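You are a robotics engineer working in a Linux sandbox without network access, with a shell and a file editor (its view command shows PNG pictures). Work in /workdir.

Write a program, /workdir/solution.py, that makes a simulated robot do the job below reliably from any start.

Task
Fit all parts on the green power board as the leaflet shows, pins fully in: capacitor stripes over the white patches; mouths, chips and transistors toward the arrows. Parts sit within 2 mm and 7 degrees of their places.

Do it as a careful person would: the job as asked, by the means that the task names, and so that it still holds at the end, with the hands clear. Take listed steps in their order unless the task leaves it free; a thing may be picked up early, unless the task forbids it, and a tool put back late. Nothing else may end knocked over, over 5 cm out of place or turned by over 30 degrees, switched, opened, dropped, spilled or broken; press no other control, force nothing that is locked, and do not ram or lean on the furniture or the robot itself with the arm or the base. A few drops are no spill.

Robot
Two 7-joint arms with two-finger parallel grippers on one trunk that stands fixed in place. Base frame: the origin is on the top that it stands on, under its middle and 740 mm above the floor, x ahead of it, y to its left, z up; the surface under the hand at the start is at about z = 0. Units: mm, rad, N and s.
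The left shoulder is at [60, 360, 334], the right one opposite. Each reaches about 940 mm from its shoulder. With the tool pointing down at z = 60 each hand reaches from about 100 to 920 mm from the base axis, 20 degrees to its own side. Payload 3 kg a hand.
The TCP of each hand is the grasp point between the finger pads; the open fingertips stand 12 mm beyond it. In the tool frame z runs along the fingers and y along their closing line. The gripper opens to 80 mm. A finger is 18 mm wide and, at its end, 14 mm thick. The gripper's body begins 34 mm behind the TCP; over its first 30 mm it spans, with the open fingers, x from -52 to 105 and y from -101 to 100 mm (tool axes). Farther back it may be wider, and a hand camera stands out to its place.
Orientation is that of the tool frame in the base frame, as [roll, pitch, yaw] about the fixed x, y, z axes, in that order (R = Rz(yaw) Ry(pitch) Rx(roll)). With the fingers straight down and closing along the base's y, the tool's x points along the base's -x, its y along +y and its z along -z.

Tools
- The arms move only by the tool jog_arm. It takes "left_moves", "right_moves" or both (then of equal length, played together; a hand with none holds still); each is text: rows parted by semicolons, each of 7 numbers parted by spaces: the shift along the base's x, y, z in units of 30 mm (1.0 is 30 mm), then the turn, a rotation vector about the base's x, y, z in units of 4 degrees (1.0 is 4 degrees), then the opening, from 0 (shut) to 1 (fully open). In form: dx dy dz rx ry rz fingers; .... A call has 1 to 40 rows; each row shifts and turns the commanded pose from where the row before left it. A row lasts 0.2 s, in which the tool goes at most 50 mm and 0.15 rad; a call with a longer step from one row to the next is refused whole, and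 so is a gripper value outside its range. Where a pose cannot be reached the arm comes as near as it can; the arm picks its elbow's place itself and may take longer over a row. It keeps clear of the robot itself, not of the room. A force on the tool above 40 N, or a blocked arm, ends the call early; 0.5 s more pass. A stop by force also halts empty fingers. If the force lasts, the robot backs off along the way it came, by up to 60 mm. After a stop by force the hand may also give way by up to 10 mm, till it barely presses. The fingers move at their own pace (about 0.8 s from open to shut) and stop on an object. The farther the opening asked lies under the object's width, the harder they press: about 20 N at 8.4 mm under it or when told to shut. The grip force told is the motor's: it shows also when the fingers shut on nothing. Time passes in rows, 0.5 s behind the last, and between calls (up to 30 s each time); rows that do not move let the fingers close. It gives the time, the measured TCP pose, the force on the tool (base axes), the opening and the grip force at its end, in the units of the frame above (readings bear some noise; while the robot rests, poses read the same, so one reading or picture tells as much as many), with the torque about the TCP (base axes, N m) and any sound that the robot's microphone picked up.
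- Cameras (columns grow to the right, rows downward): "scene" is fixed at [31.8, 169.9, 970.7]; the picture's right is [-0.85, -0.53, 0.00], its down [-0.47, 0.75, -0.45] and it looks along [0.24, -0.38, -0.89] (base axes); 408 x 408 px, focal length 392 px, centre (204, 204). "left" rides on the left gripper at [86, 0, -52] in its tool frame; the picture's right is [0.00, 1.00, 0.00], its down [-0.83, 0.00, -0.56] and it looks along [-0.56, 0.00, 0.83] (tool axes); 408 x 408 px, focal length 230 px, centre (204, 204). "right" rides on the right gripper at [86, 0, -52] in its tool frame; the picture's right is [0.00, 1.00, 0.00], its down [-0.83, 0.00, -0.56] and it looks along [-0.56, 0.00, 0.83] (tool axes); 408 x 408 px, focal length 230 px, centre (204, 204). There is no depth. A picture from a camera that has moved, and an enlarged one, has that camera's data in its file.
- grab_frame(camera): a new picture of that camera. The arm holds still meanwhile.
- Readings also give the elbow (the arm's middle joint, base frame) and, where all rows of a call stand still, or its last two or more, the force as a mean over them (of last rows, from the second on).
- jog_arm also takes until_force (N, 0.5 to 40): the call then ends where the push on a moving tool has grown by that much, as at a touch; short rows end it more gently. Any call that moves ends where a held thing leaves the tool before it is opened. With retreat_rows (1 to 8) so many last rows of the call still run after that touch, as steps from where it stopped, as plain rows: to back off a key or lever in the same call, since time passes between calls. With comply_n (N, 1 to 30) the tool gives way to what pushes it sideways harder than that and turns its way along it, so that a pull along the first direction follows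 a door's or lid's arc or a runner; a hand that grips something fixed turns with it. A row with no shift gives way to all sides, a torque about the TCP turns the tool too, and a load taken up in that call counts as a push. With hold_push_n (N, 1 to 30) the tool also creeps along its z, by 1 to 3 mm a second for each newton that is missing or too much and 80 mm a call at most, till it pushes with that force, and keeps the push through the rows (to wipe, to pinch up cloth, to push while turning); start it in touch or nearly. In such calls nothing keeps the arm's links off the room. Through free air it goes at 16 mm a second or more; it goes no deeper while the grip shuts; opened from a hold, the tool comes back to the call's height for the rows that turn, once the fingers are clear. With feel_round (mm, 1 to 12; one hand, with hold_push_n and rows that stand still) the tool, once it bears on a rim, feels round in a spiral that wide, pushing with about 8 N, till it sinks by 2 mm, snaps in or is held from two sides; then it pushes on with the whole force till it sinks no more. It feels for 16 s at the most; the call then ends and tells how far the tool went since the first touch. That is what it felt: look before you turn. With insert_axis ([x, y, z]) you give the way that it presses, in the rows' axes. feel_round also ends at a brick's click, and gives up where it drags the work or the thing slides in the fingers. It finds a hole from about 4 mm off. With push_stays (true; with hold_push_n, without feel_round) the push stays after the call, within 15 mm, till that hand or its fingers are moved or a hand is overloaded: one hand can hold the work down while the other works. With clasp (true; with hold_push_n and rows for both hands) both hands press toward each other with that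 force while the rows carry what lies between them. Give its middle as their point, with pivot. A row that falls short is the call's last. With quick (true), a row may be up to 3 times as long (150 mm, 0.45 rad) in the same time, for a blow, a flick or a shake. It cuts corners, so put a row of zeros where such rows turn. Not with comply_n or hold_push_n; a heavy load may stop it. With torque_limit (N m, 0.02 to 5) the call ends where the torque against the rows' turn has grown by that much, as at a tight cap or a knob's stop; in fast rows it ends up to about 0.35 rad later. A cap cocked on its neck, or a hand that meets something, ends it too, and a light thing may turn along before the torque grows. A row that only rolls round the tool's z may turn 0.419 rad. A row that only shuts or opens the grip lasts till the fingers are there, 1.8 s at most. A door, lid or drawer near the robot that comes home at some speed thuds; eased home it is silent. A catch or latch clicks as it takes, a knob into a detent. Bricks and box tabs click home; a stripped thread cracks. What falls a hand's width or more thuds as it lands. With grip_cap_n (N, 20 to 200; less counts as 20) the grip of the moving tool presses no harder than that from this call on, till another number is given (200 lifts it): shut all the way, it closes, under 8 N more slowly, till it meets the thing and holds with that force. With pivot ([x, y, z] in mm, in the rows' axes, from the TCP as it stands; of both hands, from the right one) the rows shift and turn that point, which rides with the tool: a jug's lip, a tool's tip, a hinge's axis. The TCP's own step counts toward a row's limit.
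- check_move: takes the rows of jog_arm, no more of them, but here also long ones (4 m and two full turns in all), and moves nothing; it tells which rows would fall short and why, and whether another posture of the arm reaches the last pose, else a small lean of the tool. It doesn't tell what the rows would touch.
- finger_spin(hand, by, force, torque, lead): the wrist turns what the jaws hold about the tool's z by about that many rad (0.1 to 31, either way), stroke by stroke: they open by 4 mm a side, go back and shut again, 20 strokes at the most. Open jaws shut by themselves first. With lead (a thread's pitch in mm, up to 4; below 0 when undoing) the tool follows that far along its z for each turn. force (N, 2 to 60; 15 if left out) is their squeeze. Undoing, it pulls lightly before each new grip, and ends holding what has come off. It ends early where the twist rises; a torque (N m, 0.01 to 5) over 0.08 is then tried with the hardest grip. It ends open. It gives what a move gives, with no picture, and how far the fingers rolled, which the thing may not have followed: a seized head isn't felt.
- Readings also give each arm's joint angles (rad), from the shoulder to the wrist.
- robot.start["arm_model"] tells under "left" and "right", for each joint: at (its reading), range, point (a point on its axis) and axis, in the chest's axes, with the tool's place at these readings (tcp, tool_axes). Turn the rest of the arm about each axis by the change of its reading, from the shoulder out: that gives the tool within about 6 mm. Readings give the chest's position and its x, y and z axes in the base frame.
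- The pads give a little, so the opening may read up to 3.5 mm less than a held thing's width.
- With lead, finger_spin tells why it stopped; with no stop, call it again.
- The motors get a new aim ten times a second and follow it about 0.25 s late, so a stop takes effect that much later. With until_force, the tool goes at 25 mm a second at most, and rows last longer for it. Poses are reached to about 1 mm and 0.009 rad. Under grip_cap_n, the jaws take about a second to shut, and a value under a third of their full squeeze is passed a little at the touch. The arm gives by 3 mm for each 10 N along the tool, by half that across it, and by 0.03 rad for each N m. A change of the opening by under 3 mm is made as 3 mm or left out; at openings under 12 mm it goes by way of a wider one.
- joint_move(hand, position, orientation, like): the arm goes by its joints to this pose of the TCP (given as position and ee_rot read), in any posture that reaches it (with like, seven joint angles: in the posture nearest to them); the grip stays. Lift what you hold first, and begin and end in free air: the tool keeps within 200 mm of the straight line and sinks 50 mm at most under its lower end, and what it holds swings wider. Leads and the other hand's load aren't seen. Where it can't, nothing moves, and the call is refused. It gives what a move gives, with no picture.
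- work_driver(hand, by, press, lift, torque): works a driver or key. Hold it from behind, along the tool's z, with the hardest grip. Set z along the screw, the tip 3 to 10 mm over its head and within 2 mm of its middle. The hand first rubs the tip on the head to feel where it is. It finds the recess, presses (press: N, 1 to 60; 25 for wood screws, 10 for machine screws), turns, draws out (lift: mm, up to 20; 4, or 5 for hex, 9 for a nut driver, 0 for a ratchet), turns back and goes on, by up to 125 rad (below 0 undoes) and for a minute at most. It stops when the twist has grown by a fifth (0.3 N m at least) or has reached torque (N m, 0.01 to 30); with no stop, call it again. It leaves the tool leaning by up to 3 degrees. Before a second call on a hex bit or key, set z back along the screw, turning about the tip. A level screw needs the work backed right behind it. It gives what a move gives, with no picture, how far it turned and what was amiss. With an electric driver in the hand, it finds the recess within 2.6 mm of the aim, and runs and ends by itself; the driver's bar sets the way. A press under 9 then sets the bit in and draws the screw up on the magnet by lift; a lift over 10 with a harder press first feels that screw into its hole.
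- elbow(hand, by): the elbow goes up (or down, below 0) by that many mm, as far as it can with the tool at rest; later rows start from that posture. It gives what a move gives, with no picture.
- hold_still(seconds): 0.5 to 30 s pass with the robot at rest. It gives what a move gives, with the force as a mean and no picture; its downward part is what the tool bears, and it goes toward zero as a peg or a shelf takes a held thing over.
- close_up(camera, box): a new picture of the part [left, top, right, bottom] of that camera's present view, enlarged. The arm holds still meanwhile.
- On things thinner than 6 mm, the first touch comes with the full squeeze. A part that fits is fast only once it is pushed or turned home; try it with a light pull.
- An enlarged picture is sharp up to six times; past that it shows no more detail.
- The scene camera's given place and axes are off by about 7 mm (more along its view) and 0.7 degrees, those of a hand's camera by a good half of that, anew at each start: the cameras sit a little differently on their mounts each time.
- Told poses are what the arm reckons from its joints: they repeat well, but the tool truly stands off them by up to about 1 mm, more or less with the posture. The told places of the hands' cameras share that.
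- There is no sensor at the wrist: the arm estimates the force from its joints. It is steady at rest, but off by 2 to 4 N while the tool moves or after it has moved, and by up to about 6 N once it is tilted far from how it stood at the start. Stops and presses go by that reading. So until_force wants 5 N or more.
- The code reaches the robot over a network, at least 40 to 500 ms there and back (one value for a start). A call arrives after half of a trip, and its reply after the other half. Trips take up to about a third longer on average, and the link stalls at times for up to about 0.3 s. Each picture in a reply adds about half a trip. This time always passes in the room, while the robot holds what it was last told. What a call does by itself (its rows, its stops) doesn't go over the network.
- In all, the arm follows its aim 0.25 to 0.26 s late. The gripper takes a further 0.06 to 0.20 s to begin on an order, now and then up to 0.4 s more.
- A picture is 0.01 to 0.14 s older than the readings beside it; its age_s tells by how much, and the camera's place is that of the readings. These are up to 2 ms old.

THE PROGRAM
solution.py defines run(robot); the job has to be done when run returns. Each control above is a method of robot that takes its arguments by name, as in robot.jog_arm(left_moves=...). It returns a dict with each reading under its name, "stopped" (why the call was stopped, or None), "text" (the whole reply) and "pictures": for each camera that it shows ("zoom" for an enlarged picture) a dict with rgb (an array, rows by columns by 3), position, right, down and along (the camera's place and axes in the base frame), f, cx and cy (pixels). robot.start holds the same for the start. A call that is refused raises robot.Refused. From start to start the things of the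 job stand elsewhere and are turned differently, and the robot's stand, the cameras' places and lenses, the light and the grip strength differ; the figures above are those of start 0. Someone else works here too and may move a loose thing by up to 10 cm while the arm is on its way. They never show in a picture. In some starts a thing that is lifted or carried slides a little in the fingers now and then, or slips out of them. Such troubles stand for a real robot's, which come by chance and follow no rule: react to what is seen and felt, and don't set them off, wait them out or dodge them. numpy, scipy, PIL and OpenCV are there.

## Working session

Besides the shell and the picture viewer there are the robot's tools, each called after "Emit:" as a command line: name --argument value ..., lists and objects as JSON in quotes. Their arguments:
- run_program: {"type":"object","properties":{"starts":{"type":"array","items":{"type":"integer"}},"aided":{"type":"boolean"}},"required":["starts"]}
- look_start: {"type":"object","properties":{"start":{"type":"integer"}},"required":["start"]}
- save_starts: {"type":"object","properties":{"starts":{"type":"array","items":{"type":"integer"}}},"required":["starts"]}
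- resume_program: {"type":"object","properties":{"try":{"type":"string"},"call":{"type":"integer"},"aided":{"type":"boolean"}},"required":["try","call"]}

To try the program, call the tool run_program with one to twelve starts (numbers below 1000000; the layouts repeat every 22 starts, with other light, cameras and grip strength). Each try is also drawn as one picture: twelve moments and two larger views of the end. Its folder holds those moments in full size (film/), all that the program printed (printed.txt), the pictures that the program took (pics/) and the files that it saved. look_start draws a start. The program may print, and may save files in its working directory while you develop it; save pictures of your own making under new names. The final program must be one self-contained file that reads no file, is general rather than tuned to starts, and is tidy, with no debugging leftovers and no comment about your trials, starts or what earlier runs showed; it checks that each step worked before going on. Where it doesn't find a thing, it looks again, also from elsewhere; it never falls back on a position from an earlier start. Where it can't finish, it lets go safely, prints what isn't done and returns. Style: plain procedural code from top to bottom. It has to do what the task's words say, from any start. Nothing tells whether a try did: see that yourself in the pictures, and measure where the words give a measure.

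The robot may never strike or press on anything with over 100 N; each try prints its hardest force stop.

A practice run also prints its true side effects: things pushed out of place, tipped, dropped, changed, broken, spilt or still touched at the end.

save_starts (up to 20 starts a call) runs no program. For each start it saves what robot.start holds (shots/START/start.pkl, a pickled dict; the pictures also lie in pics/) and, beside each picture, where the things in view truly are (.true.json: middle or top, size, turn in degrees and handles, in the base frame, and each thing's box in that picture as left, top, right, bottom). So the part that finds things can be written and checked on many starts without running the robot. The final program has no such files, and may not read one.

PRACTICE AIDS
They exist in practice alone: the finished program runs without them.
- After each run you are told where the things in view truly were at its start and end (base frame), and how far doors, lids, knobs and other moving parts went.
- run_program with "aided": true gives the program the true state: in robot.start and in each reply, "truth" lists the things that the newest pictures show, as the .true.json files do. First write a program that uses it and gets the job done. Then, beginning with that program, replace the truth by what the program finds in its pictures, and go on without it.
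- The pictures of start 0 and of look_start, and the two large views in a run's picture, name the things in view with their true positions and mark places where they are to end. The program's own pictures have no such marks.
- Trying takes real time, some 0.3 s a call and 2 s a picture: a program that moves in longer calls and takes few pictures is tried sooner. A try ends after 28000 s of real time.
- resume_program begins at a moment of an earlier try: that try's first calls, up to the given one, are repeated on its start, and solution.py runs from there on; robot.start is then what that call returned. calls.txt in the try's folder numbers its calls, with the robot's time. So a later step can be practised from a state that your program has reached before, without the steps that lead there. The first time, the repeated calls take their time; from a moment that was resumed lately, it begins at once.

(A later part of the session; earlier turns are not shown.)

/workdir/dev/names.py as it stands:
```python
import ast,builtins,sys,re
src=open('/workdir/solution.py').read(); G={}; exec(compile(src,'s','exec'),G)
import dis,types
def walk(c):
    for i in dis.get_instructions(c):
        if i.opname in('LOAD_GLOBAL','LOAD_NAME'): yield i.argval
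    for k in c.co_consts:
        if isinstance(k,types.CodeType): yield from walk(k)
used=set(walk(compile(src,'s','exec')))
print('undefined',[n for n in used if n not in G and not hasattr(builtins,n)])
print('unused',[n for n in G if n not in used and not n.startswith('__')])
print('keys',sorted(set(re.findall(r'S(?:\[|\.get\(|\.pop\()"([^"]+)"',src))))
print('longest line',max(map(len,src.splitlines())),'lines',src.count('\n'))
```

```bash
cd /workdir; cat build.sh; ./build.sh; OMP_NUM_THREADS=1 python3 dev/names.py; wc solution.py; python3 -m py_compile solution.py && echo compiled; grep -n -i -E "debug|trial|start [0-9]|layout|run 0|truth|pickle|open\(|imwrite|\.save\(" solution.py | head -30; cat dev/drop.py; ls runs | tail -5
```

```text
#!/bin/bash
cd /workdir; cat src/p0_head.py src/p1_data.py src/p1b_models.py src/p[2-8]*.py "$@" > solution.py
undefined []
unused ['run']
keys ['aim', 'arms', 'balance', 'bins aside', 'board', 'board of', 'clutter', 'doubted', 'fitted', 'foam', 'furniture', 'heights', 'held', 'leaflet', 'lens', 'lost at', 'mount', 'opening', 'put down', 'reading', 'robot', 'seen', 'setbacks', 'working']
longest line 135 lines 2459
  2459  16600 124488 solution.py
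compiled

TRUST_TRUTH=False; CAP=19*60
_DROP=[]
_hs=has_slipped
def has_slipped(grip,kind,distance,degrees):
    if _DROP and distance<2:
        hand=grip['hand']; follow(hand,[shift(0,0,-_DROP.pop())@S['aim'][hand]],step=8); p=tool(hand)[:3,3]
        let_go(hand,4); S['lost at']=[p,p]; log('TESTDROP',kind,p.round()); return True
    return _hs(grip,kind,distance,degrees)
_wrap('fallen_on_board',(0,1),True)
def run(robot):
    S.update({"robot": robot, "reading": robot.start, "fitted": [], "seen": [], "doubted": [], "setbacks": [], "bins aside": [0, 0], "put down": 0})
    S.update(held={hand: None for hand in HANDS}, aim={hand: tool(hand) for hand in HANDS}, opening={hand: gap(hand) for hand in HANDS}, working="right")
    read_arm_model(); read_mounts()
    try:
        prepare(); checkpoint(); h=int(robot.start['pictures']['scene']['rgb'].sum())
        mine=[f for f in S['seen'] if f['kind']=='large capacitor' and lies_near(f,np.array([226,-277,0]),12)]
        if mine:
            S['seen']=mine+[f for f in S['seen'] if f is not mine[0]]; S['fitted']=[6,7,8,9,10,11]; map_heights(); safely(fit_part,16); S['fitted']=[n for n in S['fitted'] if n==16]; map_heights()
        for a,b in [(13,17),[(8,9),(1,3),(6,7),(15,16),(2,14)][h%5]][::1 if h//5%3 else -1]:
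            if a not in S['fitted'] and b not in S['fitted']:
                safely(fit_part,a); _DROP.append((22,10)[h//15%2]); safely(fit_part,b); _DROP.clear()
        clear_hands()
    except Cap: log('CAP')
    except Exception: log(_tb.format_exc()); print(_tb.format_exc()[-500:])
    checkpoint(); log('END',S['fitted']); print(S['fitted'])
037_start17
037_start18
037_start3
037_start6
037_start8
```

```bash
cd /workdir; cp solution.py final_tidy.py; cat dev/dbg.py; ls -la --time-style=full-iso runs/037_start6 runs/037_start8 | head -30
```

```text
import time as _t, pickle as _pk, collections as _co, traceback as _tb, re as _re, zlib as _z
np.set_printoptions(precision=2,suppress=True,linewidth=160)
_T=_co.defaultdict(lambda:[0,0.]); _LOG=open('log.txt','w'); _PF=open('pics.pkl','wb'); _EF=open('ev.pkl','wb'); _D=[0]; _NP=[0]; _CNT=_co.Counter()
_NAMES={'blue relay':'relay','yellow film capacitor':'film capacitor','large transformer':'transformer','red control card':'control card'}
def log(*a): print('%4d %4.0f'%(S.get('calls',0),S['reading']['t']),' '*_D[0],*a,file=_LOG,flush=True)
_command=command
class Cap(BaseException): pass
_T0=_t.time(); CAP=142*60
def command(name,**k):
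    if _t.time()-_T0>CAP: raise Cap()
    t=_t.time(); held=dict(S['held'])
    try: r=_command(name,**k); S['calls']=S.get('calls',0)+1
    except S['robot'].Refused as e:
        log('REFUSED',name,k.get('hand'),np.round(k.get('position',0)),str(e)[:70]); raise
    finally: _T[name][0]+=1; _T[name][1]+=_t.time()-t
    if r.get('truth') is not None: S['truth']=r['truth']
    if r.get('stopped') and 'as much as was asked' not in r['stopped']:
        log('STOP',name,S.get('tag'),r['stopped'][:110],tool('left')[:3,3].round(),tool('right')[:3,3].round()); _CNT['STOP']+=1
    if held!=S['held']: log('LOST',S.get('tag'),held,S['lost at'][0].round()); _CNT['LOST']+=1
    m=_re.search(r'[^.\n]*(thud|sound|click|crack)[^.\n]*',r.get('text',''))
    if m: log('SOUND',m.group(0)[:120]); _CNT['SOUND']+=1
    return r
_photograph=photograph
def photograph(hand,target,radius):
    v=_photograph(hand,target,radius); v['n']=_NP[0]; _NP[0]+=1
    d={k:x for k,x in v.items() if k not in('bare','pads')}
    _pk.dump(dict(d,rgb=cv2.imencode('.png',v['rgb'].round().astype(np.uint8))[1],truth=S.get('truth'),target=np.array(target),tag=S.get('tag'),call=S['calls'],joints={h:joints(h) for h in HANDS},tools={h:tool(h) for h in HANDS},gaps={h:gap(h) for h in HANDS},fitted=list(S['fitted'])),_PF); _PF.flush(); return v
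def _slim(x):
    if isinstance(x,dict): return {k:_slim(v) for k,v in x.items() if k not in('rgb','bare','pads')}
    if isinstance(x,(list,tuple)): return [_slim(v) for v in x[:6]]
    return x
def _true(kind,p):
    c=[(np.linalg.norm(np.array(x['centre'])[:2]-p[:2]),i) for i,x in enumerate(S.get('truth') or []) if _NAMES.get(x['name'],x['name'])==kind and 'centre' in x]
    return (min(c)[0],S['truth'][min(c)[1]]) if c else (None,None)
def _say(x):
    if isinstance(x,dict) and 'score' in x:
        return '<%s %s t%.0f s%.0f c%.2f e%.2f p%.2f>'%(x['kind'][:7],' '.join('%.0f'%v for v in middle_of(x)),angle(x['pose'][:3,2],[0,0,1]),x['score'],x['colours'],x['edges'],x.get('pins',0))
    if isinstance(x,dict) and 'width' in x: return '{%s %s w%.0f%s c%.1f %s sl%.0f cl%.0f}'%(x.get('hand')[0],x.get('use','B')+'R'*bool(x.get('rough')),x['width'],'+%.0f'%(x['opening']-x['width']) if 'opening' in x else '',x['cost'],' '.join('%.1f'%v for v in x['pose'][:3,3]),angle(x['pose'][:3,2],[0,0,-1]),np.degrees(np.arctan2(-x['pose'][0,1],x['pose'][1,1])))
    if isinstance(x,dict) and 'camera' in x: return 'pic%d'%x['n']
    if isinstance(x,np.ndarray): return '('+' '.join('%.0f'%v for v in (x[:3,3] if x.shape==(4,4) else x.ravel()))+')'
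    if isinstance(x,(list,tuple)): return '['+' '.join(_say(v) for v in x[:3])+']' if len(x)<5 and not(x and isinstance(x[0],dict) and 'score' in x[0]) else '[%d %s]'%(len(x),_say(x[0]))
    return str(x)
def _wrap(name,args=(),tag=False,only=None,extra=None):
    f=globals()[name]
    def g(*a,**k):
        old=S.get('tag'); t=_t.process_time(); c=S.get('calls',0); n=_NP[0]
        if tag: S['tag']=name
        _D[0]+=1
        try: r=f(*a,**k)
        finally: _D[0]-=1; S['tag']=old
        if only is None or only(r):
            _CNT[name]+=1
            log(name,*[_say(a[i]) for i in args],'->',_say(r),extra(a,r) if extra else '','p%d-%d'%(n,_NP[0]-1) if _NP[0]>n else '','cpu%.0f'%(_t.process_time()-t) if _t.process_time()-t>8 else '')
            _pk.dump((name,_slim(a),_slim(r),c,S.get('calls',0),list(S['fitted']),n,_NP[0]),_EF); _EF.flush()
        return r
    globals()[name]=g
def _vs(f):
    d,x=_true(f['kind'],middle_of(f))
    return '' if d is None else 'T:d%.0f dz%.0f t%d'%(d,carry(f['pose'],MODELS[f['kind']]['middle']-[0,0,2.2])[2]-x['centre'][2],x.get('tilt',-1))
_gaps=lambda a,r:'g%.1f/%.1f N%.0f'%(gap('left'),gap('right'),max(S['reading'][h+'_grip_force'] for h in HANDS))
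_wrap('examine',(0,),True,extra=lambda a,r:_vs(r[0][0]) if r else _vs(a[0]))
_wrap('look_again',(),True,extra=lambda a,r:_vs(r or a[1][0]))
for _n,_a in (('take_hold',()),('pry',()),('hand_over',()),('inspect',())): _wrap(_n,_a,True,extra=_gaps)
_wrap('foam_follows',(),True,extra=lambda a,r:'F%s'%np.round(S['reading'][a[0]+'_wrist_force']).astype(int)); _wrap('foam_shift')
for _n,_a in (('survey',()),('scan',(0,)),('scan_board',()),('shove',(1,)),('shift_bin',(0,1)),('put_down',()),('set_in',(2,)),('sight_place',()),('peck',()),('calibrate',(0,)),('has_slipped',())): _wrap(_n,_a,True)
for _n,_a in (('make_room',(0,)),('clear_narrows',()),('move_away',(0,)),('measure_held',(2,)),('own_fit',()),('seating_grips',(0,)),('sits',(0,1))): _wrap(_n,_a)
_wrap('choose_grip',(),only=lambda r:_D[0]<2 and S.get('tag')!='put_down')
for _n,_a in (('travel',(0,1)),('meet',(0,)),('meeting',()),('rest_spot',()),('seatable',()),('look',(0,)),('park',(0,)),('convincing',())): _wrap(_n,_a,only=lambda r,_n=_n:(r is None or r is False or r is np.False_) and _n!='convincing')
_follow=follow
def follow(hand,poses,step=42.,**o):
    r=_follow(hand,poses,step,**o)
    if S.get('tag') in('shove','pry','shift_bin') or not r: log('follow',hand[0],r,'M%.2f'%np.linalg.norm(S['reading'][hand+'_moment']),o.get('until_force',''),'off',difference(poses[-1],tool(hand))[:3].round(1),'F',S['reading'][hand+'_wrist_force'],'' if r or S['reading']['stopped'] else ' '.join(_re.findall(r'[^.\n]*(?:short|would meet|reach)[^.\n]*',S['reading']['text']))[58:150])
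    return r
def _verdict(n):
    kind=PLACES[n][0]; P=S['board']@place_pose(n); d,x=_true(kind,P[:3,3])
    if d is None or d>20: return None,'?'
    m=180 if kind in EITHER_WAY else 360; e=(x['yaw']-np.degrees(np.arctan2(P[1,0],P[0,0]))+m/2)%m-m/2
    return d<3 and abs(e)<7 and x['tilt']<5 and x['foot_top_z'][0]<19.5,'d%.1f y%.0f t%d z%d'%(d,e,x['tilt'],x['foot_top_z'][0])
_confirm=confirm
def confirm(n,hand=None):
    S['tag']='confirm'; r=_confirm(n,hand); S['tag']=None; ok,text=_verdict(n); log('CONFIRM',n,r,'truth',ok,text)
    if ok is not None and ok!=r: _CNT['wrong verdict %d'%n]+=1
    return r if not TRUST_TRUTH or not S.get('truth') else (r or ok is not False) if ok is not False or r else False
def checkpoint():
    keep={k:v for k,v in S.items() if k not in('robot','reading','heights','furniture','truth')}
    open('cp%d.pkl'%S['calls'],'wb').write(_z.compress(_pk.dumps(keep),1))
_locate=locate
def locate(kind):
    checkpoint(); log('--- locate',kind); return _locate(kind)
_fit_part=fit_part
def fit_part(n):
    t=S['reading']['t']; c=_CNT.copy(); log('=====',n,PLACES[n][0]); r=_fit_part(n); d=_CNT-c
    log('RESULT',n,r,'%.0fs'%(S['reading']['t']-t),' '.join('%s%d'%(k,d[k]) for k,lim in(('examine',1),('pry',0),('shove',0),('shift_bin',0),('make_room',0),('put_down',0),('inspect',1),('peck',1),('survey',0),('LOST',0),('STOP',0),('travel',0)) if d[k]>lim)); return r
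def restore(robot,path):
    S.update(_pk.loads(_z.decompress(open(path,'rb').read()))); S.setdefault('put down',0); S.update(robot=robot,reading=robot.start); f,c=S['foam'],S['clutter']
    map_furniture(S['leaflet'],5); S.update(foam=f,clutter=c); map_heights()
TRUST_TRUTH=True
_safely=safely
def safely(step,*a):
    def g(*a):
        try: return step(*a)
        except Exception: log('EXC',_tb.format_exc()); _CNT['EXC']+=1; raise
    return _safely(g,*a)
runs/037_start6:
total 18000
drwxr-xr-x   4 agent agent     4096 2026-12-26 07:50:20.668344491 +0000 .
drwxr-xr-x 164 agent agent     4096 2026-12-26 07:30:46.480294966 +0000 ..
-rw-r--r--   1 agent agent     5126 1970-01-01 00:00:00.000000000 +0000 calls.txt
-rw-r--r--   1 agent agent    55146 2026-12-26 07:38:49.776315350 +0000 cp120.pkl
-rw-r--r--   1 agent agent    59480 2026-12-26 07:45:33.384332374 +0000 cp191.pkl
-rw-r--r--   1 agent agent    59224 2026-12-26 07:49:51.752343271 +0000 cp246.pkl
-rw-r--r--   1 agent agent    56380 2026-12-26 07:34:57.404305549 +0000 cp45.pkl
-rw-r--r--   1 agent agent    55990 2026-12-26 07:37:09.044311102 +0000 cp72.pkl
-rw-r--r--   1 agent agent   102788 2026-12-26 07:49:44.188342952 +0000 ev.pkl
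drwxr-xr-x   2 agent agent     4096 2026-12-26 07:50:20.464344483 +0000 film
-rw-r--r--   1 agent agent   993989 1970-01-01 00:00:00.000000000 +0000 film.png
-rw-r--r--   1 agent agent     7344 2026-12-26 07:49:51.752343271 +0000 log.txt
drwxr-xr-x   2 agent agent     4096 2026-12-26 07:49:31.904902565 +0000 pics
-rw-r--r--   1 agent agent 16853605 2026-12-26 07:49:31.932342436 +0000 pics.pkl
-rw-r--r--   1 agent agent        5 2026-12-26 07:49:51.752343271 +0000 printed.txt
-rw-r--r--   1 agent agent   133771 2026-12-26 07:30:46.273652142 +0000 solution.py

runs/037_start8:
total 25496
drwxr-xr-x   4 agent agent     4096 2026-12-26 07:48:57.356340977 +0000 .
drwxr-xr-x 164 agent agent     4096 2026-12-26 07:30:46.480294966 +0000 ..
-rw-r--r--   1 agent agent     9203 1970-01-01 00:00:00.000000000 +0000 calls.txt
-rw-r--r--   1 agent agent    54919 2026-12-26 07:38:02.488313356 +0000 cp102.pkl
-rw-r--r--   1 agent agent    54041 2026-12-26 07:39:18.148316547 +0000 cp137.pkl
-rw-r--r--   1 agent agent    53761 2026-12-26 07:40:04.456318500 +0000 cp157.pkl
-rw-r--r--   1 agent agent    53486 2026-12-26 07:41:15.760321508 +0000 cp196.pkl
-rw-r--r--   1 agent agent    54195 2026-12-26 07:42:05.748323616 +0000 cp218.pkl
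-rw-r--r--   1 agent agent    53802 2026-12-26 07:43:39.428327567 +0000 cp269.pkl
```

```bash
cd /workdir; cat src/p8*.py | tail -150
```

```text
        if grip is None:
            grip = measured
            break
        if set_in(grip, kind, number, radii):
            return grip["hand"]
    if S["held"][grip["hand"]]:
        put_down(grip, kind, seating)
    return None


# ---------------------------------------------------------------- the job

TIME_LIMIT = 4500  # s; after this no new attempt is begun


def sits(number, view):
    """Whether a picture shows the part fully down in its place and the right way round."""
    kind, board = PLACES[number][0], S["board of"][view["hand"]]
    place = board @ place_pose(number)
    others = [(board @ place_pose(n), MODELS[PLACES[n][0]]["pack"]) for n in S["fitted"] if n != number]
    view = dict(view, blinds=view["blinds"] + [(T, pack) for T, pack in others if apart(T, place)[0] < 75])
    fit = refine(kind, place, [view], trust=(0.15, 0.15, 3, 0.03, 0.03, 0.03))
    turned = judge(kind, fit["pose"] @ turn("z", 180), [view])
    moved, tilted = apart(fit["pose"], place)
    return convincing(fit) and moved < 2 and tilted < 6 and turned["score"] < fit["score"] + 10


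def confirm(number, hand=None):
    """Whether a part sits in its place, as the hand over it or a camera from one of several sides shows."""
    middle = carry(S["board"] @ place_pose(number), MODELS[PLACES[number][0]]["middle"])
    if hand and sits(number, photograph(hand, middle, 36)):
        return True
    for stand in ((150, 65), (170, 90), (190, 50)):
        view = look(middle, 36, [stand] + FROM_NEAR)
        if view and sits(number, view):
            return True
    return False


def strike_off(number):
    """Counts a part that doesn't sit in its place as a loose one again."""
    place = S["board"] @ place_pose(number)
    S["fitted"].remove(number)
    S["lost at"] = [place[:3, 3]] * 2
    remember(PLACES[number][0], place)


def demoted(seating, grip):
    """The seating grips in a new order, in which those at the level of one that came to nothing stand farther back."""
    costs = [other["cost"] + 0.4 * (abs(other["pose"][2, 3] - grip["pose"][2, 3]) < 4) for other in seating]
    return sorted((dict(other, cost=cost) for other, cost in zip(seating, costs)), key=lambda other: other["cost"])


def fit_part(number):
    """Finds a part for this place and fits it, starting over where a step goes wrong."""
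    kind, failed, seating = PLACES[number][0], [], seating_grips(number)
    S["put down"] = 0
    for _ in range(14 if seating else 0):
        found = S["reading"]["t"] < TIME_LIMIT and locate(kind)
        if not found:
            break
        grip = fetch(*found, seating, failed)
        hand = grip and deliver(grip, number, seating)
        if hand:
            S["fitted"].append(number)
            map_heights()
            if confirm(number, hand):
                return True
            strike_off(number)
        elif grip and grip["use"] == "seat":
            seating = demoted(seating, grip)
    return False


def prepare():
    """Finds the board, learns the cameras' mounts and looks over the bench."""
    for hand in HANDS:
        park(hand)
    if not find_board():
        return False
    S["board of"] = {hand: S["board"] for hand in HANDS}
    map_furniture(shift(0, 250, 0), 100)
    for hand in HANDS[::-1]:
        calibrate(hand)
    S["board"] = S["board of"]["right"]
    views = list(filter(None, (look(carry(S["board"], [x, y, 0]), 190, FROM_ABOVE) for x, y in SURVEY)))
    S["leaflet"] = find_leaflet(views)
    map_furniture(S["leaflet"], 5)
    for view in views:
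        take_stock(view, list(SHAPES))
    return True


def check_board():
    """Looks over all fitted parts once more, and strikes off those that no longer sit."""
    unsure = list(S["fitted"])
    for x, elevation in itertools.product((-80, 0, 80), (90, 60)):
        view = look(carry(S["board"], [x, 0, BOARD_TOP + 12]), 85, [(220, elevation)] + FROM_NEAR)
        unsure = [n for n in unsure if not (view and abs(PLACES[n][1] - x) < 45 and sits(n, view))]
    for number in unsure:
        if not confirm(number):
            strike_off(number)


def missing():
    return [number for number in range(len(PLACES)) if number not in S["fitted"]]


def clear_hands():
    """Lowers what a hand still holds till it touches, lets go, and folds both arms."""
    for hand in HANDS:
        if S["held"][hand]:
            follow(hand, [placed(tool(hand), [*tool(hand)[:2, 3], 15])], step=4, until_force=7)
            let_go(hand, SPARE)
            follow(hand, [back(S["aim"][hand], STANDOFF)], step=15)
        park(hand)


def safely(step, *arguments):
    """Does a step; if it breaks off, says so and frees the hands."""
    try:
        return step(*arguments)
    except (S["robot"].Refused, ArithmeticError, LookupError, RuntimeError, TypeError, ValueError, cv2.error) as error:
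        print("A step broke off: %r" % error)
        clear_hands()
        return None


def run(robot):
    S.update({"robot": robot, "reading": robot.start, "bins aside": [0, 0], "put down": 0})
    S.update(fitted=[], seen=[], doubted=[], setbacks=[])
    S.update(held={hand: None for hand in HANDS}, aim={hand: tool(hand) for hand in HANDS},
             opening={hand: gap(hand) for hand in HANDS}, working="right")
    read_arm_model()
    read_mounts()
    if safely(prepare) or safely(prepare):
        safely(clear_narrows)
        for _ in range(3):
            for number in missing():
                safely(fit_part, number)
            safely(check_board)
            if not missing() or S["reading"]["t"] > TIME_LIMIT:
                break
    else:
        print("The board was not found.")
    for index in np.flatnonzero(np.abs(S["bins aside"]) > 10):
        safely(shift_bin, index, 0)
    clear_hands()
    for number in missing():
        print("Not fitted: part %d of the leaflet, a %s." % (number + 1, PLACES[number][0]))
```

```bash
cd /workdir; sed -i 's/CAP=19\*60/CAP=10*60/' dev/drop.py; ./build.sh dev/dbg.py dev/drop.py
```

```text
(no output)
```

Emit:
run_program --starts '[6,8]' --aided true

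```text
start 6: the program ran to its end; ended at 554 s after 186 calls; force stops 0; side effects: none; picture: runs/038_start6/film.png
truly, at the start (base frame, mm): fuse holder middle [481.0, -372.0, 6.0], turned 78.0 degrees; yellow film capacitor middle [494.0, 86.0, 7.0], turned 121.0 degrees; yellow film capacitor middle [141.0, 49.0, 6.0], turned 61.0 degrees; blue relay middle [440.0, -142.0, 13.0], turned -68.0 degrees; green terminal middle [106.0, -118.0, 7.0], turned -4.0 degrees; orange terminal middle [534.0, -386.0, 7.0], turned -96.0 degrees; drum inductor middle [511.0, -405.0, 9.0], turned 10.0 degrees; drum inductor middle [493.0, -656.0, 9.0], turned 123.0 degrees; small capacitor middle [200.0, -652.0, 8.0], turned 30.0 degrees; small capacitor middle [514.0, -199.0, 8.0], turned 77.0 degrees; small capacitor middle [425.0, -219.0, 8.0], turned 14.0 degrees; small capacitor middle [467.0, -111.0, 8.0], turned 111.0 degrees; ring choke middle [227.0, -117.0, 17.0], turned 178.0 degrees; large transformer middle [213.0, -489.0, 19.0], turned 105.0 degrees; red control card middle [425.0, -289.0, 4.0], turned 152.0 degrees; large capacitor middle [533.0, -59.0, 15.0], turned -2.0 degrees
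truly, at the end (base frame, mm): fuse holder middle [481.0, -372.0, 6.0], turned 78.0 degrees; yellow film capacitor middle [494.0, 86.0, 7.0], turned 121.0 degrees; blue relay middle [440.0, -142.0, 13.0], turned -68.0 degrees; orange terminal middle [534.0, -386.0, 7.0], turned -96.0 degrees; drum inductor middle [511.0, -405.0, 9.0], turned 10.0 degrees; drum inductor middle [493.0, -656.0, 9.0], turned 123.0 degrees; small capacitor middle [515.0, -196.0, 8.0], turned -101.0 degrees; small capacitor middle [425.0, -219.0, 8.0], turned 14.0 degrees; small capacitor middle [467.0, -111.0, 8.0], turned 111.0 degrees; large transformer middle [213.0, -489.0, 19.0], turned 105.0 degrees; red control card middle [425.0, -289.0, 4.0], turned 152.0 degrees; large capacitor middle [321.0, -184.0, 38.0], turned -89.0 degrees; large capacitor middle [431.0, 172.0, 16.0], turned -77.0 degrees; heat sink middle [356.0, -413.0, 12.0], turned -17.0 degrees; pink parts carrier middle [355.0, -523.0, 4.0], turned -90.0 degrees; parts bin middle [650.0, -660.0, 63.0], turned -92.0 degrees
[15]

start 8: the program ran to its end; ended at 568 s after 222 calls; force stops 0; side effects: pb sink1 is still touched; picture: runs/038_start8/film.png
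truly, at the start (base frame, mm): fuse holder middle [442.0, -253.0, 6.0], turned 52.0 degrees; yellow film capacitor middle [210.0, -116.0, 6.0], turned -7.0 degrees; yellow film capacitor middle [447.0, -155.0, 6.0], turned 168.0 degrees; blue relay middle [354.0, 165.0, 13.0], turned -166.0 degrees; green terminal middle [176.0, 189.0, 7.0], turned 135.0 degrees; orange terminal middle [170.0, -265.0, 7.0], turned -74.0 degrees; drum inductor middle [592.0, -514.0, 9.0], turned -76.0 degrees; drum inductor middle [490.0, -229.0, 9.0], turned -133.0 degrees; small capacitor middle [486.0, -310.0, 8.0], turned -107.0 degrees; small capacitor middle [502.0, 91.0, 8.0], turned 170.0 degrees; small capacitor middle [83.0, -78.0, 8.0], turned -99.0 degrees; small capacitor middle [570.0, 16.0, 8.0], turned -148.0 degrees; ring choke middle [160.0, 19.0, 17.0], turned 121.0 degrees; large transformer middle [519.0, -372.0, 18.0], turned 75.0 degrees; red control card middle [262.0, -677.0, 4.0], turned -66.0 degrees; large capacitor middle [226.0, -278.0, 20.0], turned -10.0 degrees
truly, at the end (base frame, mm): fuse holder middle [442.0, -253.0, 6.0], turned 52.0 degrees; yellow film capacitor middle [210.0, -116.0, 6.0], turned -7.0 degrees; yellow film capacitor middle [447.0, -155.0, 6.0], turned 168.0 degrees; blue relay middle [354.0, 165.0, 13.0], turned -166.0 degrees; green terminal middle [176.0, 189.0, 7.0], turned 135.0 degrees; orange terminal middle [170.0, -265.0, 7.0], turned -74.0 degrees; drum inductor middle [592.0, -514.0, 9.0], turned -76.0 degrees; drum inductor middle [490.0, -229.0, 9.0], turned -133.0 degrees; small capacitor middle [502.0, 91.0, 8.0], turned 170.0 degrees; small capacitor middle [83.0, -78.0, 8.0], turned -99.0 degrees; small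 capacitor middle [570.0, 16.0, 8.0], turned -148.0 degrees; ring choke middle [160.0, 19.0, 17.0], turned 121.0 degrees; large transformer middle [320.0, -302.0, 35.0], turned -90.0 degrees; red control card middle [262.0, -677.0, 4.0], turned -66.0 degrees; large capacitor middle [320.0, -221.0, 38.0], turned -91.0 degrees; heat sink middle [331.0, -251.0, 42.0], turned -13.0 degrees
[16, 13]
```

```bash
cd /workdir; ./build.sh; cmp solution.py final_tidy.py && echo "tidy restored"; for d in runs/038_*; do echo == $d; cut -c1-170 $d/log.txt | tail -45; done
```

```text
tidy restored
== runs/038_start6
 102  291  hand_over -> {l seat w25 c0.2 0.0 -0.1 35.0 sl0 cl-165} g23.8/32.6 N40 p26-27 
 108  303   STOP jog_arm inspect stopped in row 20 (left hand): the held thing left the tool; the commanded pose is now the measured one [409.  19. 172.] [409. -50. 171.]
 108  303   LOST inspect {'left': 'large capacitor', 'right': None} [409.  19. 172.]
 108  303   SOUND heard: thud
 108  303   follow l False M0.10  off [-0.4 -0.1 -0.4] F [0.6, -1.2, -1.6] 
 110  306  inspect -> None g0.0/59.6 N29 p28-30 
 110  306  --- locate large capacitor
 113  312  scan (409 19 172) -> None  p31-31 
 113  312  fallen_on_board large capacitor (409 19 172) -> None   
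 115  317  scan_board -> None  p32-32 cpu13
 117  332  examine <large c 301 -372 34 t91 s29 c0.86 e0.52 p0.00> -> None T:d390 dz19 t79 p33-33 cpu12
 119  348  examine <large c 540 -60 12 t88 s220 c0.93 e0.23 p0.00> -> [[4 <large c 535 -60 12 t89 s253 c0.92 e0.38 p0.01>] pic34] T:d3 dz-3 t79 p34-34 cpu12
 119  348  choose_grip -> {l move w25+10 c4.7 -5.8 1.5 28.1 sl90 cl165}   
 125  373  look_again -> <large c 536 -59 14 t79 s488 c0.77 e0.36 p0.85> T:d3 dz-1 t79 p35-35 
 125  373  choose_grip -> {r hand over w25+10 c2.1 -5.8 -0.1 1.6 sl75 cl-0}   
 132  390  look_again -> <large c 536 -59 14 t79 s474 c0.75 e0.35 p0.84> T:d3 dz-1 t79 p36-36 
 132  390  choose_grip -> {r hand over w25+10 c1.1 -5.8 -0.1 1.6 sl75 cl-0}   
 135  398  take_hold -> True g35.0/23.5 N40  
 143  411   measure_held [pic37 pic38] -> {r hand over w25+10 c1.1 -4.6 0.0 2.7 sl74 cl-2}   
 146  419   take_hold -> True g23.8/23.5 N40  
 148  423  hand_over -> {l seat w25 c0.2 0.0 -0.1 35.0 sl0 cl-165} g23.8/32.5 N40 p37-38 
 156  438   measure_held [pic39 pic40 pic41] -> {l seat w25 c0.2 -0.0 -0.2 34.4 sl0 cl-166}   
 156  438   own_fit -> <large c -0 -0 16 t180 s281 c0.88 e0.59 p0.00>   
 156  438  inspect -> {l seat w25 c0.2 -0.0 -0.2 34.4 sl0 cl-166} g23.8/59.5 N40 p39-41 
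 160  451   sight_place -> (321 -184 22)  p42-42 
 162  453    own_fit -> <large c -0 -0 17 t180 s112 c0.26 e0.48 p0.00>   
 162  453   has_slipped -> False  p43-43 
 166  460   peck -> True   
 167  460    own_fit -> <large c -0 -0 17 t180 s83 c0.14 e0.47 p0.00>   
 167  460   has_slipped -> False  p44-44 
 169  464  set_in 15 -> True  p42-44 
 170  464  sits 15 pic45 -> True   
 170  464  CONFIRM 15 True truth True d1.8 y1 t0 z18
 170  464  RESULT 15 True 378s examine8 put_down1 inspect2 LOST1 STOP1
 170  464  ===== 16 large capacitor
 170  464  seating_grips 16 -> [939 {l seat w25 c0.1 0.0 -0.0 25.0 sl0 cl30}]   
 170  464  --- locate large capacitor
 172  475  examine <large c 326 -373 34 t90 s74 c0.50 e0.36 p0.00> -> None T:d189 dz-4 t0 p46-46 cpu10
 176  495  examine <large c -2 -485 12 t91 s94 c0.80 e0.20 p0.00> -> None T:d441 dz-26 t0 p47-47 cpu12
 180  515  examine <large c 294 214 12 t93 s179 c0.75 e0.15 p0.00> -> None T:d399 dz-26 t0 p48-48 cpu9
 182  527  examine <large c 433 199 12 t91 s188 c0.67 e0.19 p0.00> -> None T:d399 dz-26 t0 p49-49 cpu12
 184  541  examine <large c 309 215 12 t93 s153 c0.64 e0.20 p0.00> -> None T:d399 dz-26 t0 p50-50 cpu9
 186  554  examine <large c 355 -415 20 t94 s155 c0.61 e0.17 p0.00> -> None T:d234 dz-18 t0 p51-51 
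 186  554  CAP
 186  554  END [15]
== runs/038_start8
 137  367   has_slipped -> False  p36-36 
 139  371  set_in 13 -> True  p34-36 
 140  371  sits 13 pic37 -> True   
 140  371  CONFIRM 13 True truth True d0.3 y-0 t0 z18
 140  371  RESULT 13 True 90s 
 140  371  ===== 17 heat sink
 140  371  seating_grips 17 -> [117 {l seat w34 c0.1 0.0 0.0 15.0 sl0 cl-90}]   
 140  371  --- locate heat sink
 143  377  examine <heat si 116 -155 7 t93 s415 c1.00 e0.50 p0.01> -> [[4 <heat si 115 -156 7 t90 s488 c1.00 e0.81 p0.90>] pic38]  p38-38 
 143  377  choose_grip -> {r hand over w34+10 c2.7 0.0 9.3 -5.9 sl110 cl-90}   
 148  395  look_again -> <heat si 114 -156 6 t90 s795 c0.99 e0.71 p0.87>  p39-39 
 148  395  choose_grip -> {r hand over w34+10 c2.8 0.0 9.3 -5.9 sl110 cl-90}   
 151  403  take_hold -> True g60.1/33.3 N26  
 158  414   measure_held [pic40 pic41] -> {r hand over w34+10 c2.8 -0.4 9.4 -6.0 sl110 cl-90}   
 161  421   take_hold -> True g33.7/33.3 N26  
 163  425  hand_over -> {l seat w34 c0.1 0.0 0.0 22.5 sl0 cl-90} g33.7/42.2 N26 p40-41 
 171  437   measure_held [pic42 pic43 pic44] -> {l seat w34 c0.1 -0.1 0.0 23.5 sl1 cl-91}   
 171  437   own_fit -> <heat si 0 0 5 t179 s425 c0.99 e0.61 p0.28>   
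 171  437  inspect -> {l seat w34 c0.1 -0.1 0.0 23.5 sl1 cl-91} g33.7/60.1 N26 p42-44 
 175  450   sight_place -> (320 -260 22)  p45-45 
 180  458   TESTDROP heat sink [ 320. -260.   79.]
 180  458  set_in 17 -> False  p45-45 
 180  458  --- locate heat sink
 183  462  scan (320 -260 79) -> None  p46-46 
 185  465   examine {'kind': 'heat sink', 'pose': array([[   1. ,    0. ,    0. ,  320.5],
       [   0. ,    1. ,    0. , -259.6],
       [   0. ,    0. ,    1. ,   21.8],
       [   0. ,    0. ,    0. ,    1. ]])} -> None  p47-47 
 185  465  fallen_on_board heat sink (320 -260 79) -> None  p47-47 
 187  472  scan_board -> None  p48-48 cpu11
 189  485  examine <heat si 338 -404 6 t92 s409 c0.99 e0.45 p0.01> -> [[4 <heat si 338 -405 11 t93 s478 c1.00 e0.63 p0.01>] pic49]  p49-49 
 189  485  choose_grip -> {r moveR w37+10 c5.1 -2.7 6.5 17.8 sl93 cl17}   
 194  505  look_again -> <heat si 338 -404 6 t90 s919 c1.00 e0.70 p0.89>  p50-50 
 194  505  choose_grip -> {r moveR w36+10 c5.6 2.3 8.7 18.0 sl90 cl-93}   
 198  516  take_hold -> True g39.6/35.6 N26  
 207  538  put_down -> None   
 207  538  --- locate heat sink
 209  540  examine <heat si 500 -100 7 t90 s500 c1.00 e1.00 p0.00> -> [[4 <heat si 500 -99 7 t90 s466 c1.00 e0.70 p0.93>] pic51]  p51-51 
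 209  540  choose_grip -> {r hand over w34+10 c1.1 0.0 6.6 -0.0 sl90 cl-90}   
 212  548  look_again -> <heat si 499 -99 6 t90 s899 c1.00 e0.67 p0.89>  p52-52 
 212  548  choose_grip -> {r hand over w34+10 c1.1 0.0 6.9 -0.0 sl90 cl-90}   
 215  555  take_hold -> True g39.6/33.3 N26  
 222  567   measure_held [pic53 pic54] -> {r hand over w34+10 c1.1 -0.3 7.5 -0.8 sl90 cl-90}   
 222  567  CAP
 222  567  END [16, 13]
```

```bash
cd /workdir; cat > dev/pv.py <<'E'
import pickle,sys,cv2,numpy as np
def load(p):
    f=open(p,'rb'); o=[]
    while True:
        try:o.append(pickle.load(f))
        except EOFError: return o
a=load('runs/038_start6/pics.pkl'); b=load('runs/038_start8/pics.pkl')
ims=[cv2.resize(cv2.imdecode(v['rgb'],1)[:,:,::-1],(408,408)) for v in (a[31],a[49],a[48],b[46],b[47],b[48])]
cv2.imwrite('dev/v038.png',np.vstack([np.hstack(ims[:3]),np.hstack(ims[3:])]))
E
python3 dev/pv.py; grep -n "def fallen_on_board" -A22 src/p6_survey.py; grep -n "def examine" -A45 src/p6_survey.py; cut -c1-170 runs/038_start6/log.txt | head -40
```

```text
203:def fallen_on_board(kind, spot):
204-    """A close look for a part that was lost just over the board, where it may lean on the fitted ones; or None."""
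205-    x, y, z = carry(inverse(S["board"]), spot)
206-    if abs(x) > 140 or abs(y) > 75 or z > 130:
207-        return None
208-    return examine(dict(kind=kind, pose=shift(*spot[:2], BOARD_TOP)), wary=False, reaches=(16,))
209-
210-
211-def locate(kind):
212-    """Finds a loose part of this kind, looking farther and farther afield."""
213-    lost, S["doubted"] = S.pop("lost at", []), []
214-    if lost:
215-        for spot in np.linspace(*lost, 1 + int(np.linalg.norm((lost[0] - lost[1])[:2]) / 150)):
216-            scan(spot, [kind], FROM_ASIDE[::-1])
217-        if found := fallen_on_board(kind, lost[0]):
218-            return found
219-        scan_board(kind)
220-    for stage in range(7):
221-        missed = []
222-        while candidate := next((f for f in S["seen"] if f["kind"] == kind and (stage > 1 or quality(f) > 0.8)), None):
223-            if found := examine(candidate, stage < 4):
224-                return found
225-            missed.append(middle_of(candidate))
169:def examine(candidate, wary=True, reaches=(16, 60)):
170-    """A close look at a part that was seen from afar: its likeliest fits and the picture, or None if it is not there."""
171-    kind, spot = candidate["kind"], middle_of(candidate)
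172-    S["seen"] = [fit for fit in S["seen"] if fit is not candidate]
173-    view = look(spot, 80, FROM_NEAR)
174-    for reach in reaches if view else ():
175-        ignored = ~open_bench(view) & (reach > 20)  # the wide search keeps off furniture, which may be of the part's colour
176-        sought = dict(view, bare=np.maximum(view["bare"], ignored))
177-        fits = recognise(kind, sought, spot, reach)
178-        if np.linalg.norm(middle_of(fits[0]) - spot) > 12:
179-            fits = sorted(fits + recognise(kind, sought, middle_of(fits[0]), 12), key=merit, reverse=True)[:4]
180-        if not (convincing(fits[0]) and quality(fits[0]) > 0.9 and is_loose(fits[0]) and stands_out(fits[0], view)):
181-            continue
182-        if is_furniture(fits[0]):
183-            continue
184-        bare = bare_share(fits[0], view)
185-        if wary and bare < 0.78 and fits[0]["edges"] + fits[0]["pins"] / 2 < 0.62:
186-            if quality(fits[0]) + bare > 2.2:
187-                S["doubted"].append(fits[0])
188-            continue
189-        there = middle_of(fits[0])
190-        rivals = [recognise(other, view, there, 14)[0]
191-                  for other in {f["kind"] for f in S["seen"] if lies_near(f, there, 14)} - {kind}]
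192-        if all(rival["score"] < fits[0]["score"] or not lies_near(rival, there, 12) for rival in rivals):
193-            aside = bare < 0.45 and look(there, 60, [(200, 55), (260, 55), (260, 45)])
194-            if aside:
195-                fits[0] = best_height(fits[0], [view, dict(aside, slack=np.eye(3))])
196-            S["seen"] = [f for f in S["seen"] if not lies_near(f, there, 12)]
197-            note_bench(view, fits[0])
198-            map_heights()
199-            return fits, view
200-    return None
201-
202-
203-def fallen_on_board(kind, spot):
204-    """A close look for a part that was lost just over the board, where it may lean on the fitted ones; or None."""
205-    x, y, z = carry(inverse(S["board"]), spot)
206-    if abs(x) > 140 or abs(y) > 75 or z > 130:
207-        return None
208-    return examine(dict(kind=kind, pose=shift(*spot[:2], BOARD_TOP)), wary=False, reaches=(16,))
209-
210-
211-def locate(kind):
212-    """Finds a loose part of this kind, looking farther and farther afield."""
213-    lost, S["doubted"] = S.pop("lost at", []), []
214-    if lost:
  14   26  calibrate right -> True  p2-5 
  27   55  calibrate left -> True  p6-9 
  45   86  ===== 15 large capacitor
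  45   86  seating_grips 15 -> [1895 {l seat w25 c0.1 -0.0 -0.0 25.0 sl0 cl60}]   cpu12
  45   86  --- locate large capacitor
  49  123  examine <large c 439 218 12 t93 s228 c0.83 e0.41 p0.00> -> None T:d292 dz-2 t79 p18-18 cpu9
  52  138  examine <large c 549 -55 12 t90 s267 c0.98 e0.25 p0.01> -> None T:d16 dz-3 t79 p19-19 cpu9
  54  150  examine <large c 253 213 12 t95 s179 c0.62 e0.39 p0.00> -> None T:d391 dz-2 t79 p20-20 cpu9
  56  161  examine <large c 396 211 13 t83 s158 c0.59 e0.34 p0.00> -> None T:d303 dz-3 t79 p21-21 cpu12
  58  176  examine <large c 523 -234 12 t91 s212 c0.75 e0.23 p0.00> -> [[4 <large c 522 -236 12 t91 s271 c0.93 e0.46 p0.33>] pic22] T:d178 dz-3 t79 p22-22 cpu11
  58  176  choose_grip -> {l moveR w33+7 c8.4 11.6 -2.1 4.0 sl97 cl17}   
  64  201  look_again -> <large c 523 -235 13 t89 s483 c0.86 e0.34 p0.39> T:d176 dz-2 t79 p23-23 
  64  201  choose_grip -> {l moveR w37+7 c6.6 -9.4 5.9 10.3 sl95 cl165}   
  68  211  take_hold -> True g23.5/80.0 N41  
  74  230   follow l False M0.24 7 off [ 0.7 -0.1  4.2] F [-0.7, -1.2, -0.2] 
  76  233  put_down -> None   
  76  233  --- locate large capacitor
  79  236  examine <large c 481 -240 17 t90 s500 c1.00 e1.00 p0.00> -> [[4 <large c 475 -241 12 t91 s267 c0.88 e0.34 p0.84>] pic24] T:d191 dz-3 t79 p24-24 
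  79  236  choose_grip -> {r hand over w25+10 c1.5 5.6 1.4 -0.9 sl75 cl-165}   
  86  258  look_again -> <large c 474 -240 12 t90 s493 c0.80 e0.34 p0.81> T:d190 dz-3 t79 p25-25 
  86  258  choose_grip -> {r hand over w25+10 c1.5 -5.6 1.4 1.6 sl75 cl-15}   
  90  267  take_hold -> True g34.3/23.6 N40  
  97  278   measure_held [pic26 pic27] -> {r hand over w25+10 c1.5 -5.7 1.3 1.6 sl75 cl-14}   
 100  287   take_hold -> True g23.8/23.6 N40  
 102  291  hand_over -> {l seat w25 c0.2 0.0 -0.1 35.0 sl0 cl-165} g23.8/32.6 N40 p26-27 
 108  303   STOP jog_arm inspect stopped in row 20 (left hand): the held thing left the tool; the commanded pose is now the measured one [409.  19. 172.] [409. -50. 171.]
 108  303   LOST inspect {'left': 'large capacitor', 'right': None} [409.  19. 172.]
 108  303   SOUND heard: thud
 108  303   follow l False M0.10  off [-0.4 -0.1 -0.4] F [0.6, -1.2, -1.6] 
 110  306  inspect -> None g0.0/59.6 N29 p28-30 
 110  306  --- locate large capacitor
 113  312  scan (409 19 172) -> None  p31-31 
 113  312  fallen_on_board large capacitor (409 19 172) -> None   
 115  317  scan_board -> None  p32-32 cpu13
 117  332  examine <large c 301 -372 34 t91 s29 c0.86 e0.52 p0.00> -> None T:d390 dz19 t79 p33-33 cpu12
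 119  348  examine <large c 540 -60 12 t88 s220 c0.93 e0.23 p0.00> -> [[4 <large c 535 -60 12 t89 s253 c0.92 e0.38 p0.01>] pic34] T:d3 dz-3 t79 p34-34 cpu12
 119  348  choose_grip -> {l move w25+10 c4.7 -5.8 1.5 28.1 sl90 cl165}   
 125  373  look_again -> <large c 536 -59 14 t79 s488 c0.77 e0.36 p0.85> T:d3 dz-1 t79 p35-35 
 125  373  choose_grip -> {r hand over w25+10 c2.1 -5.8 -0.1 1.6 sl75 cl-0}   
 132  390  look_again -> <large c 536 -59 14 t79 s474 c0.75 e0.35 p0.84> T:d3 dz-1 t79 p36-36 
```

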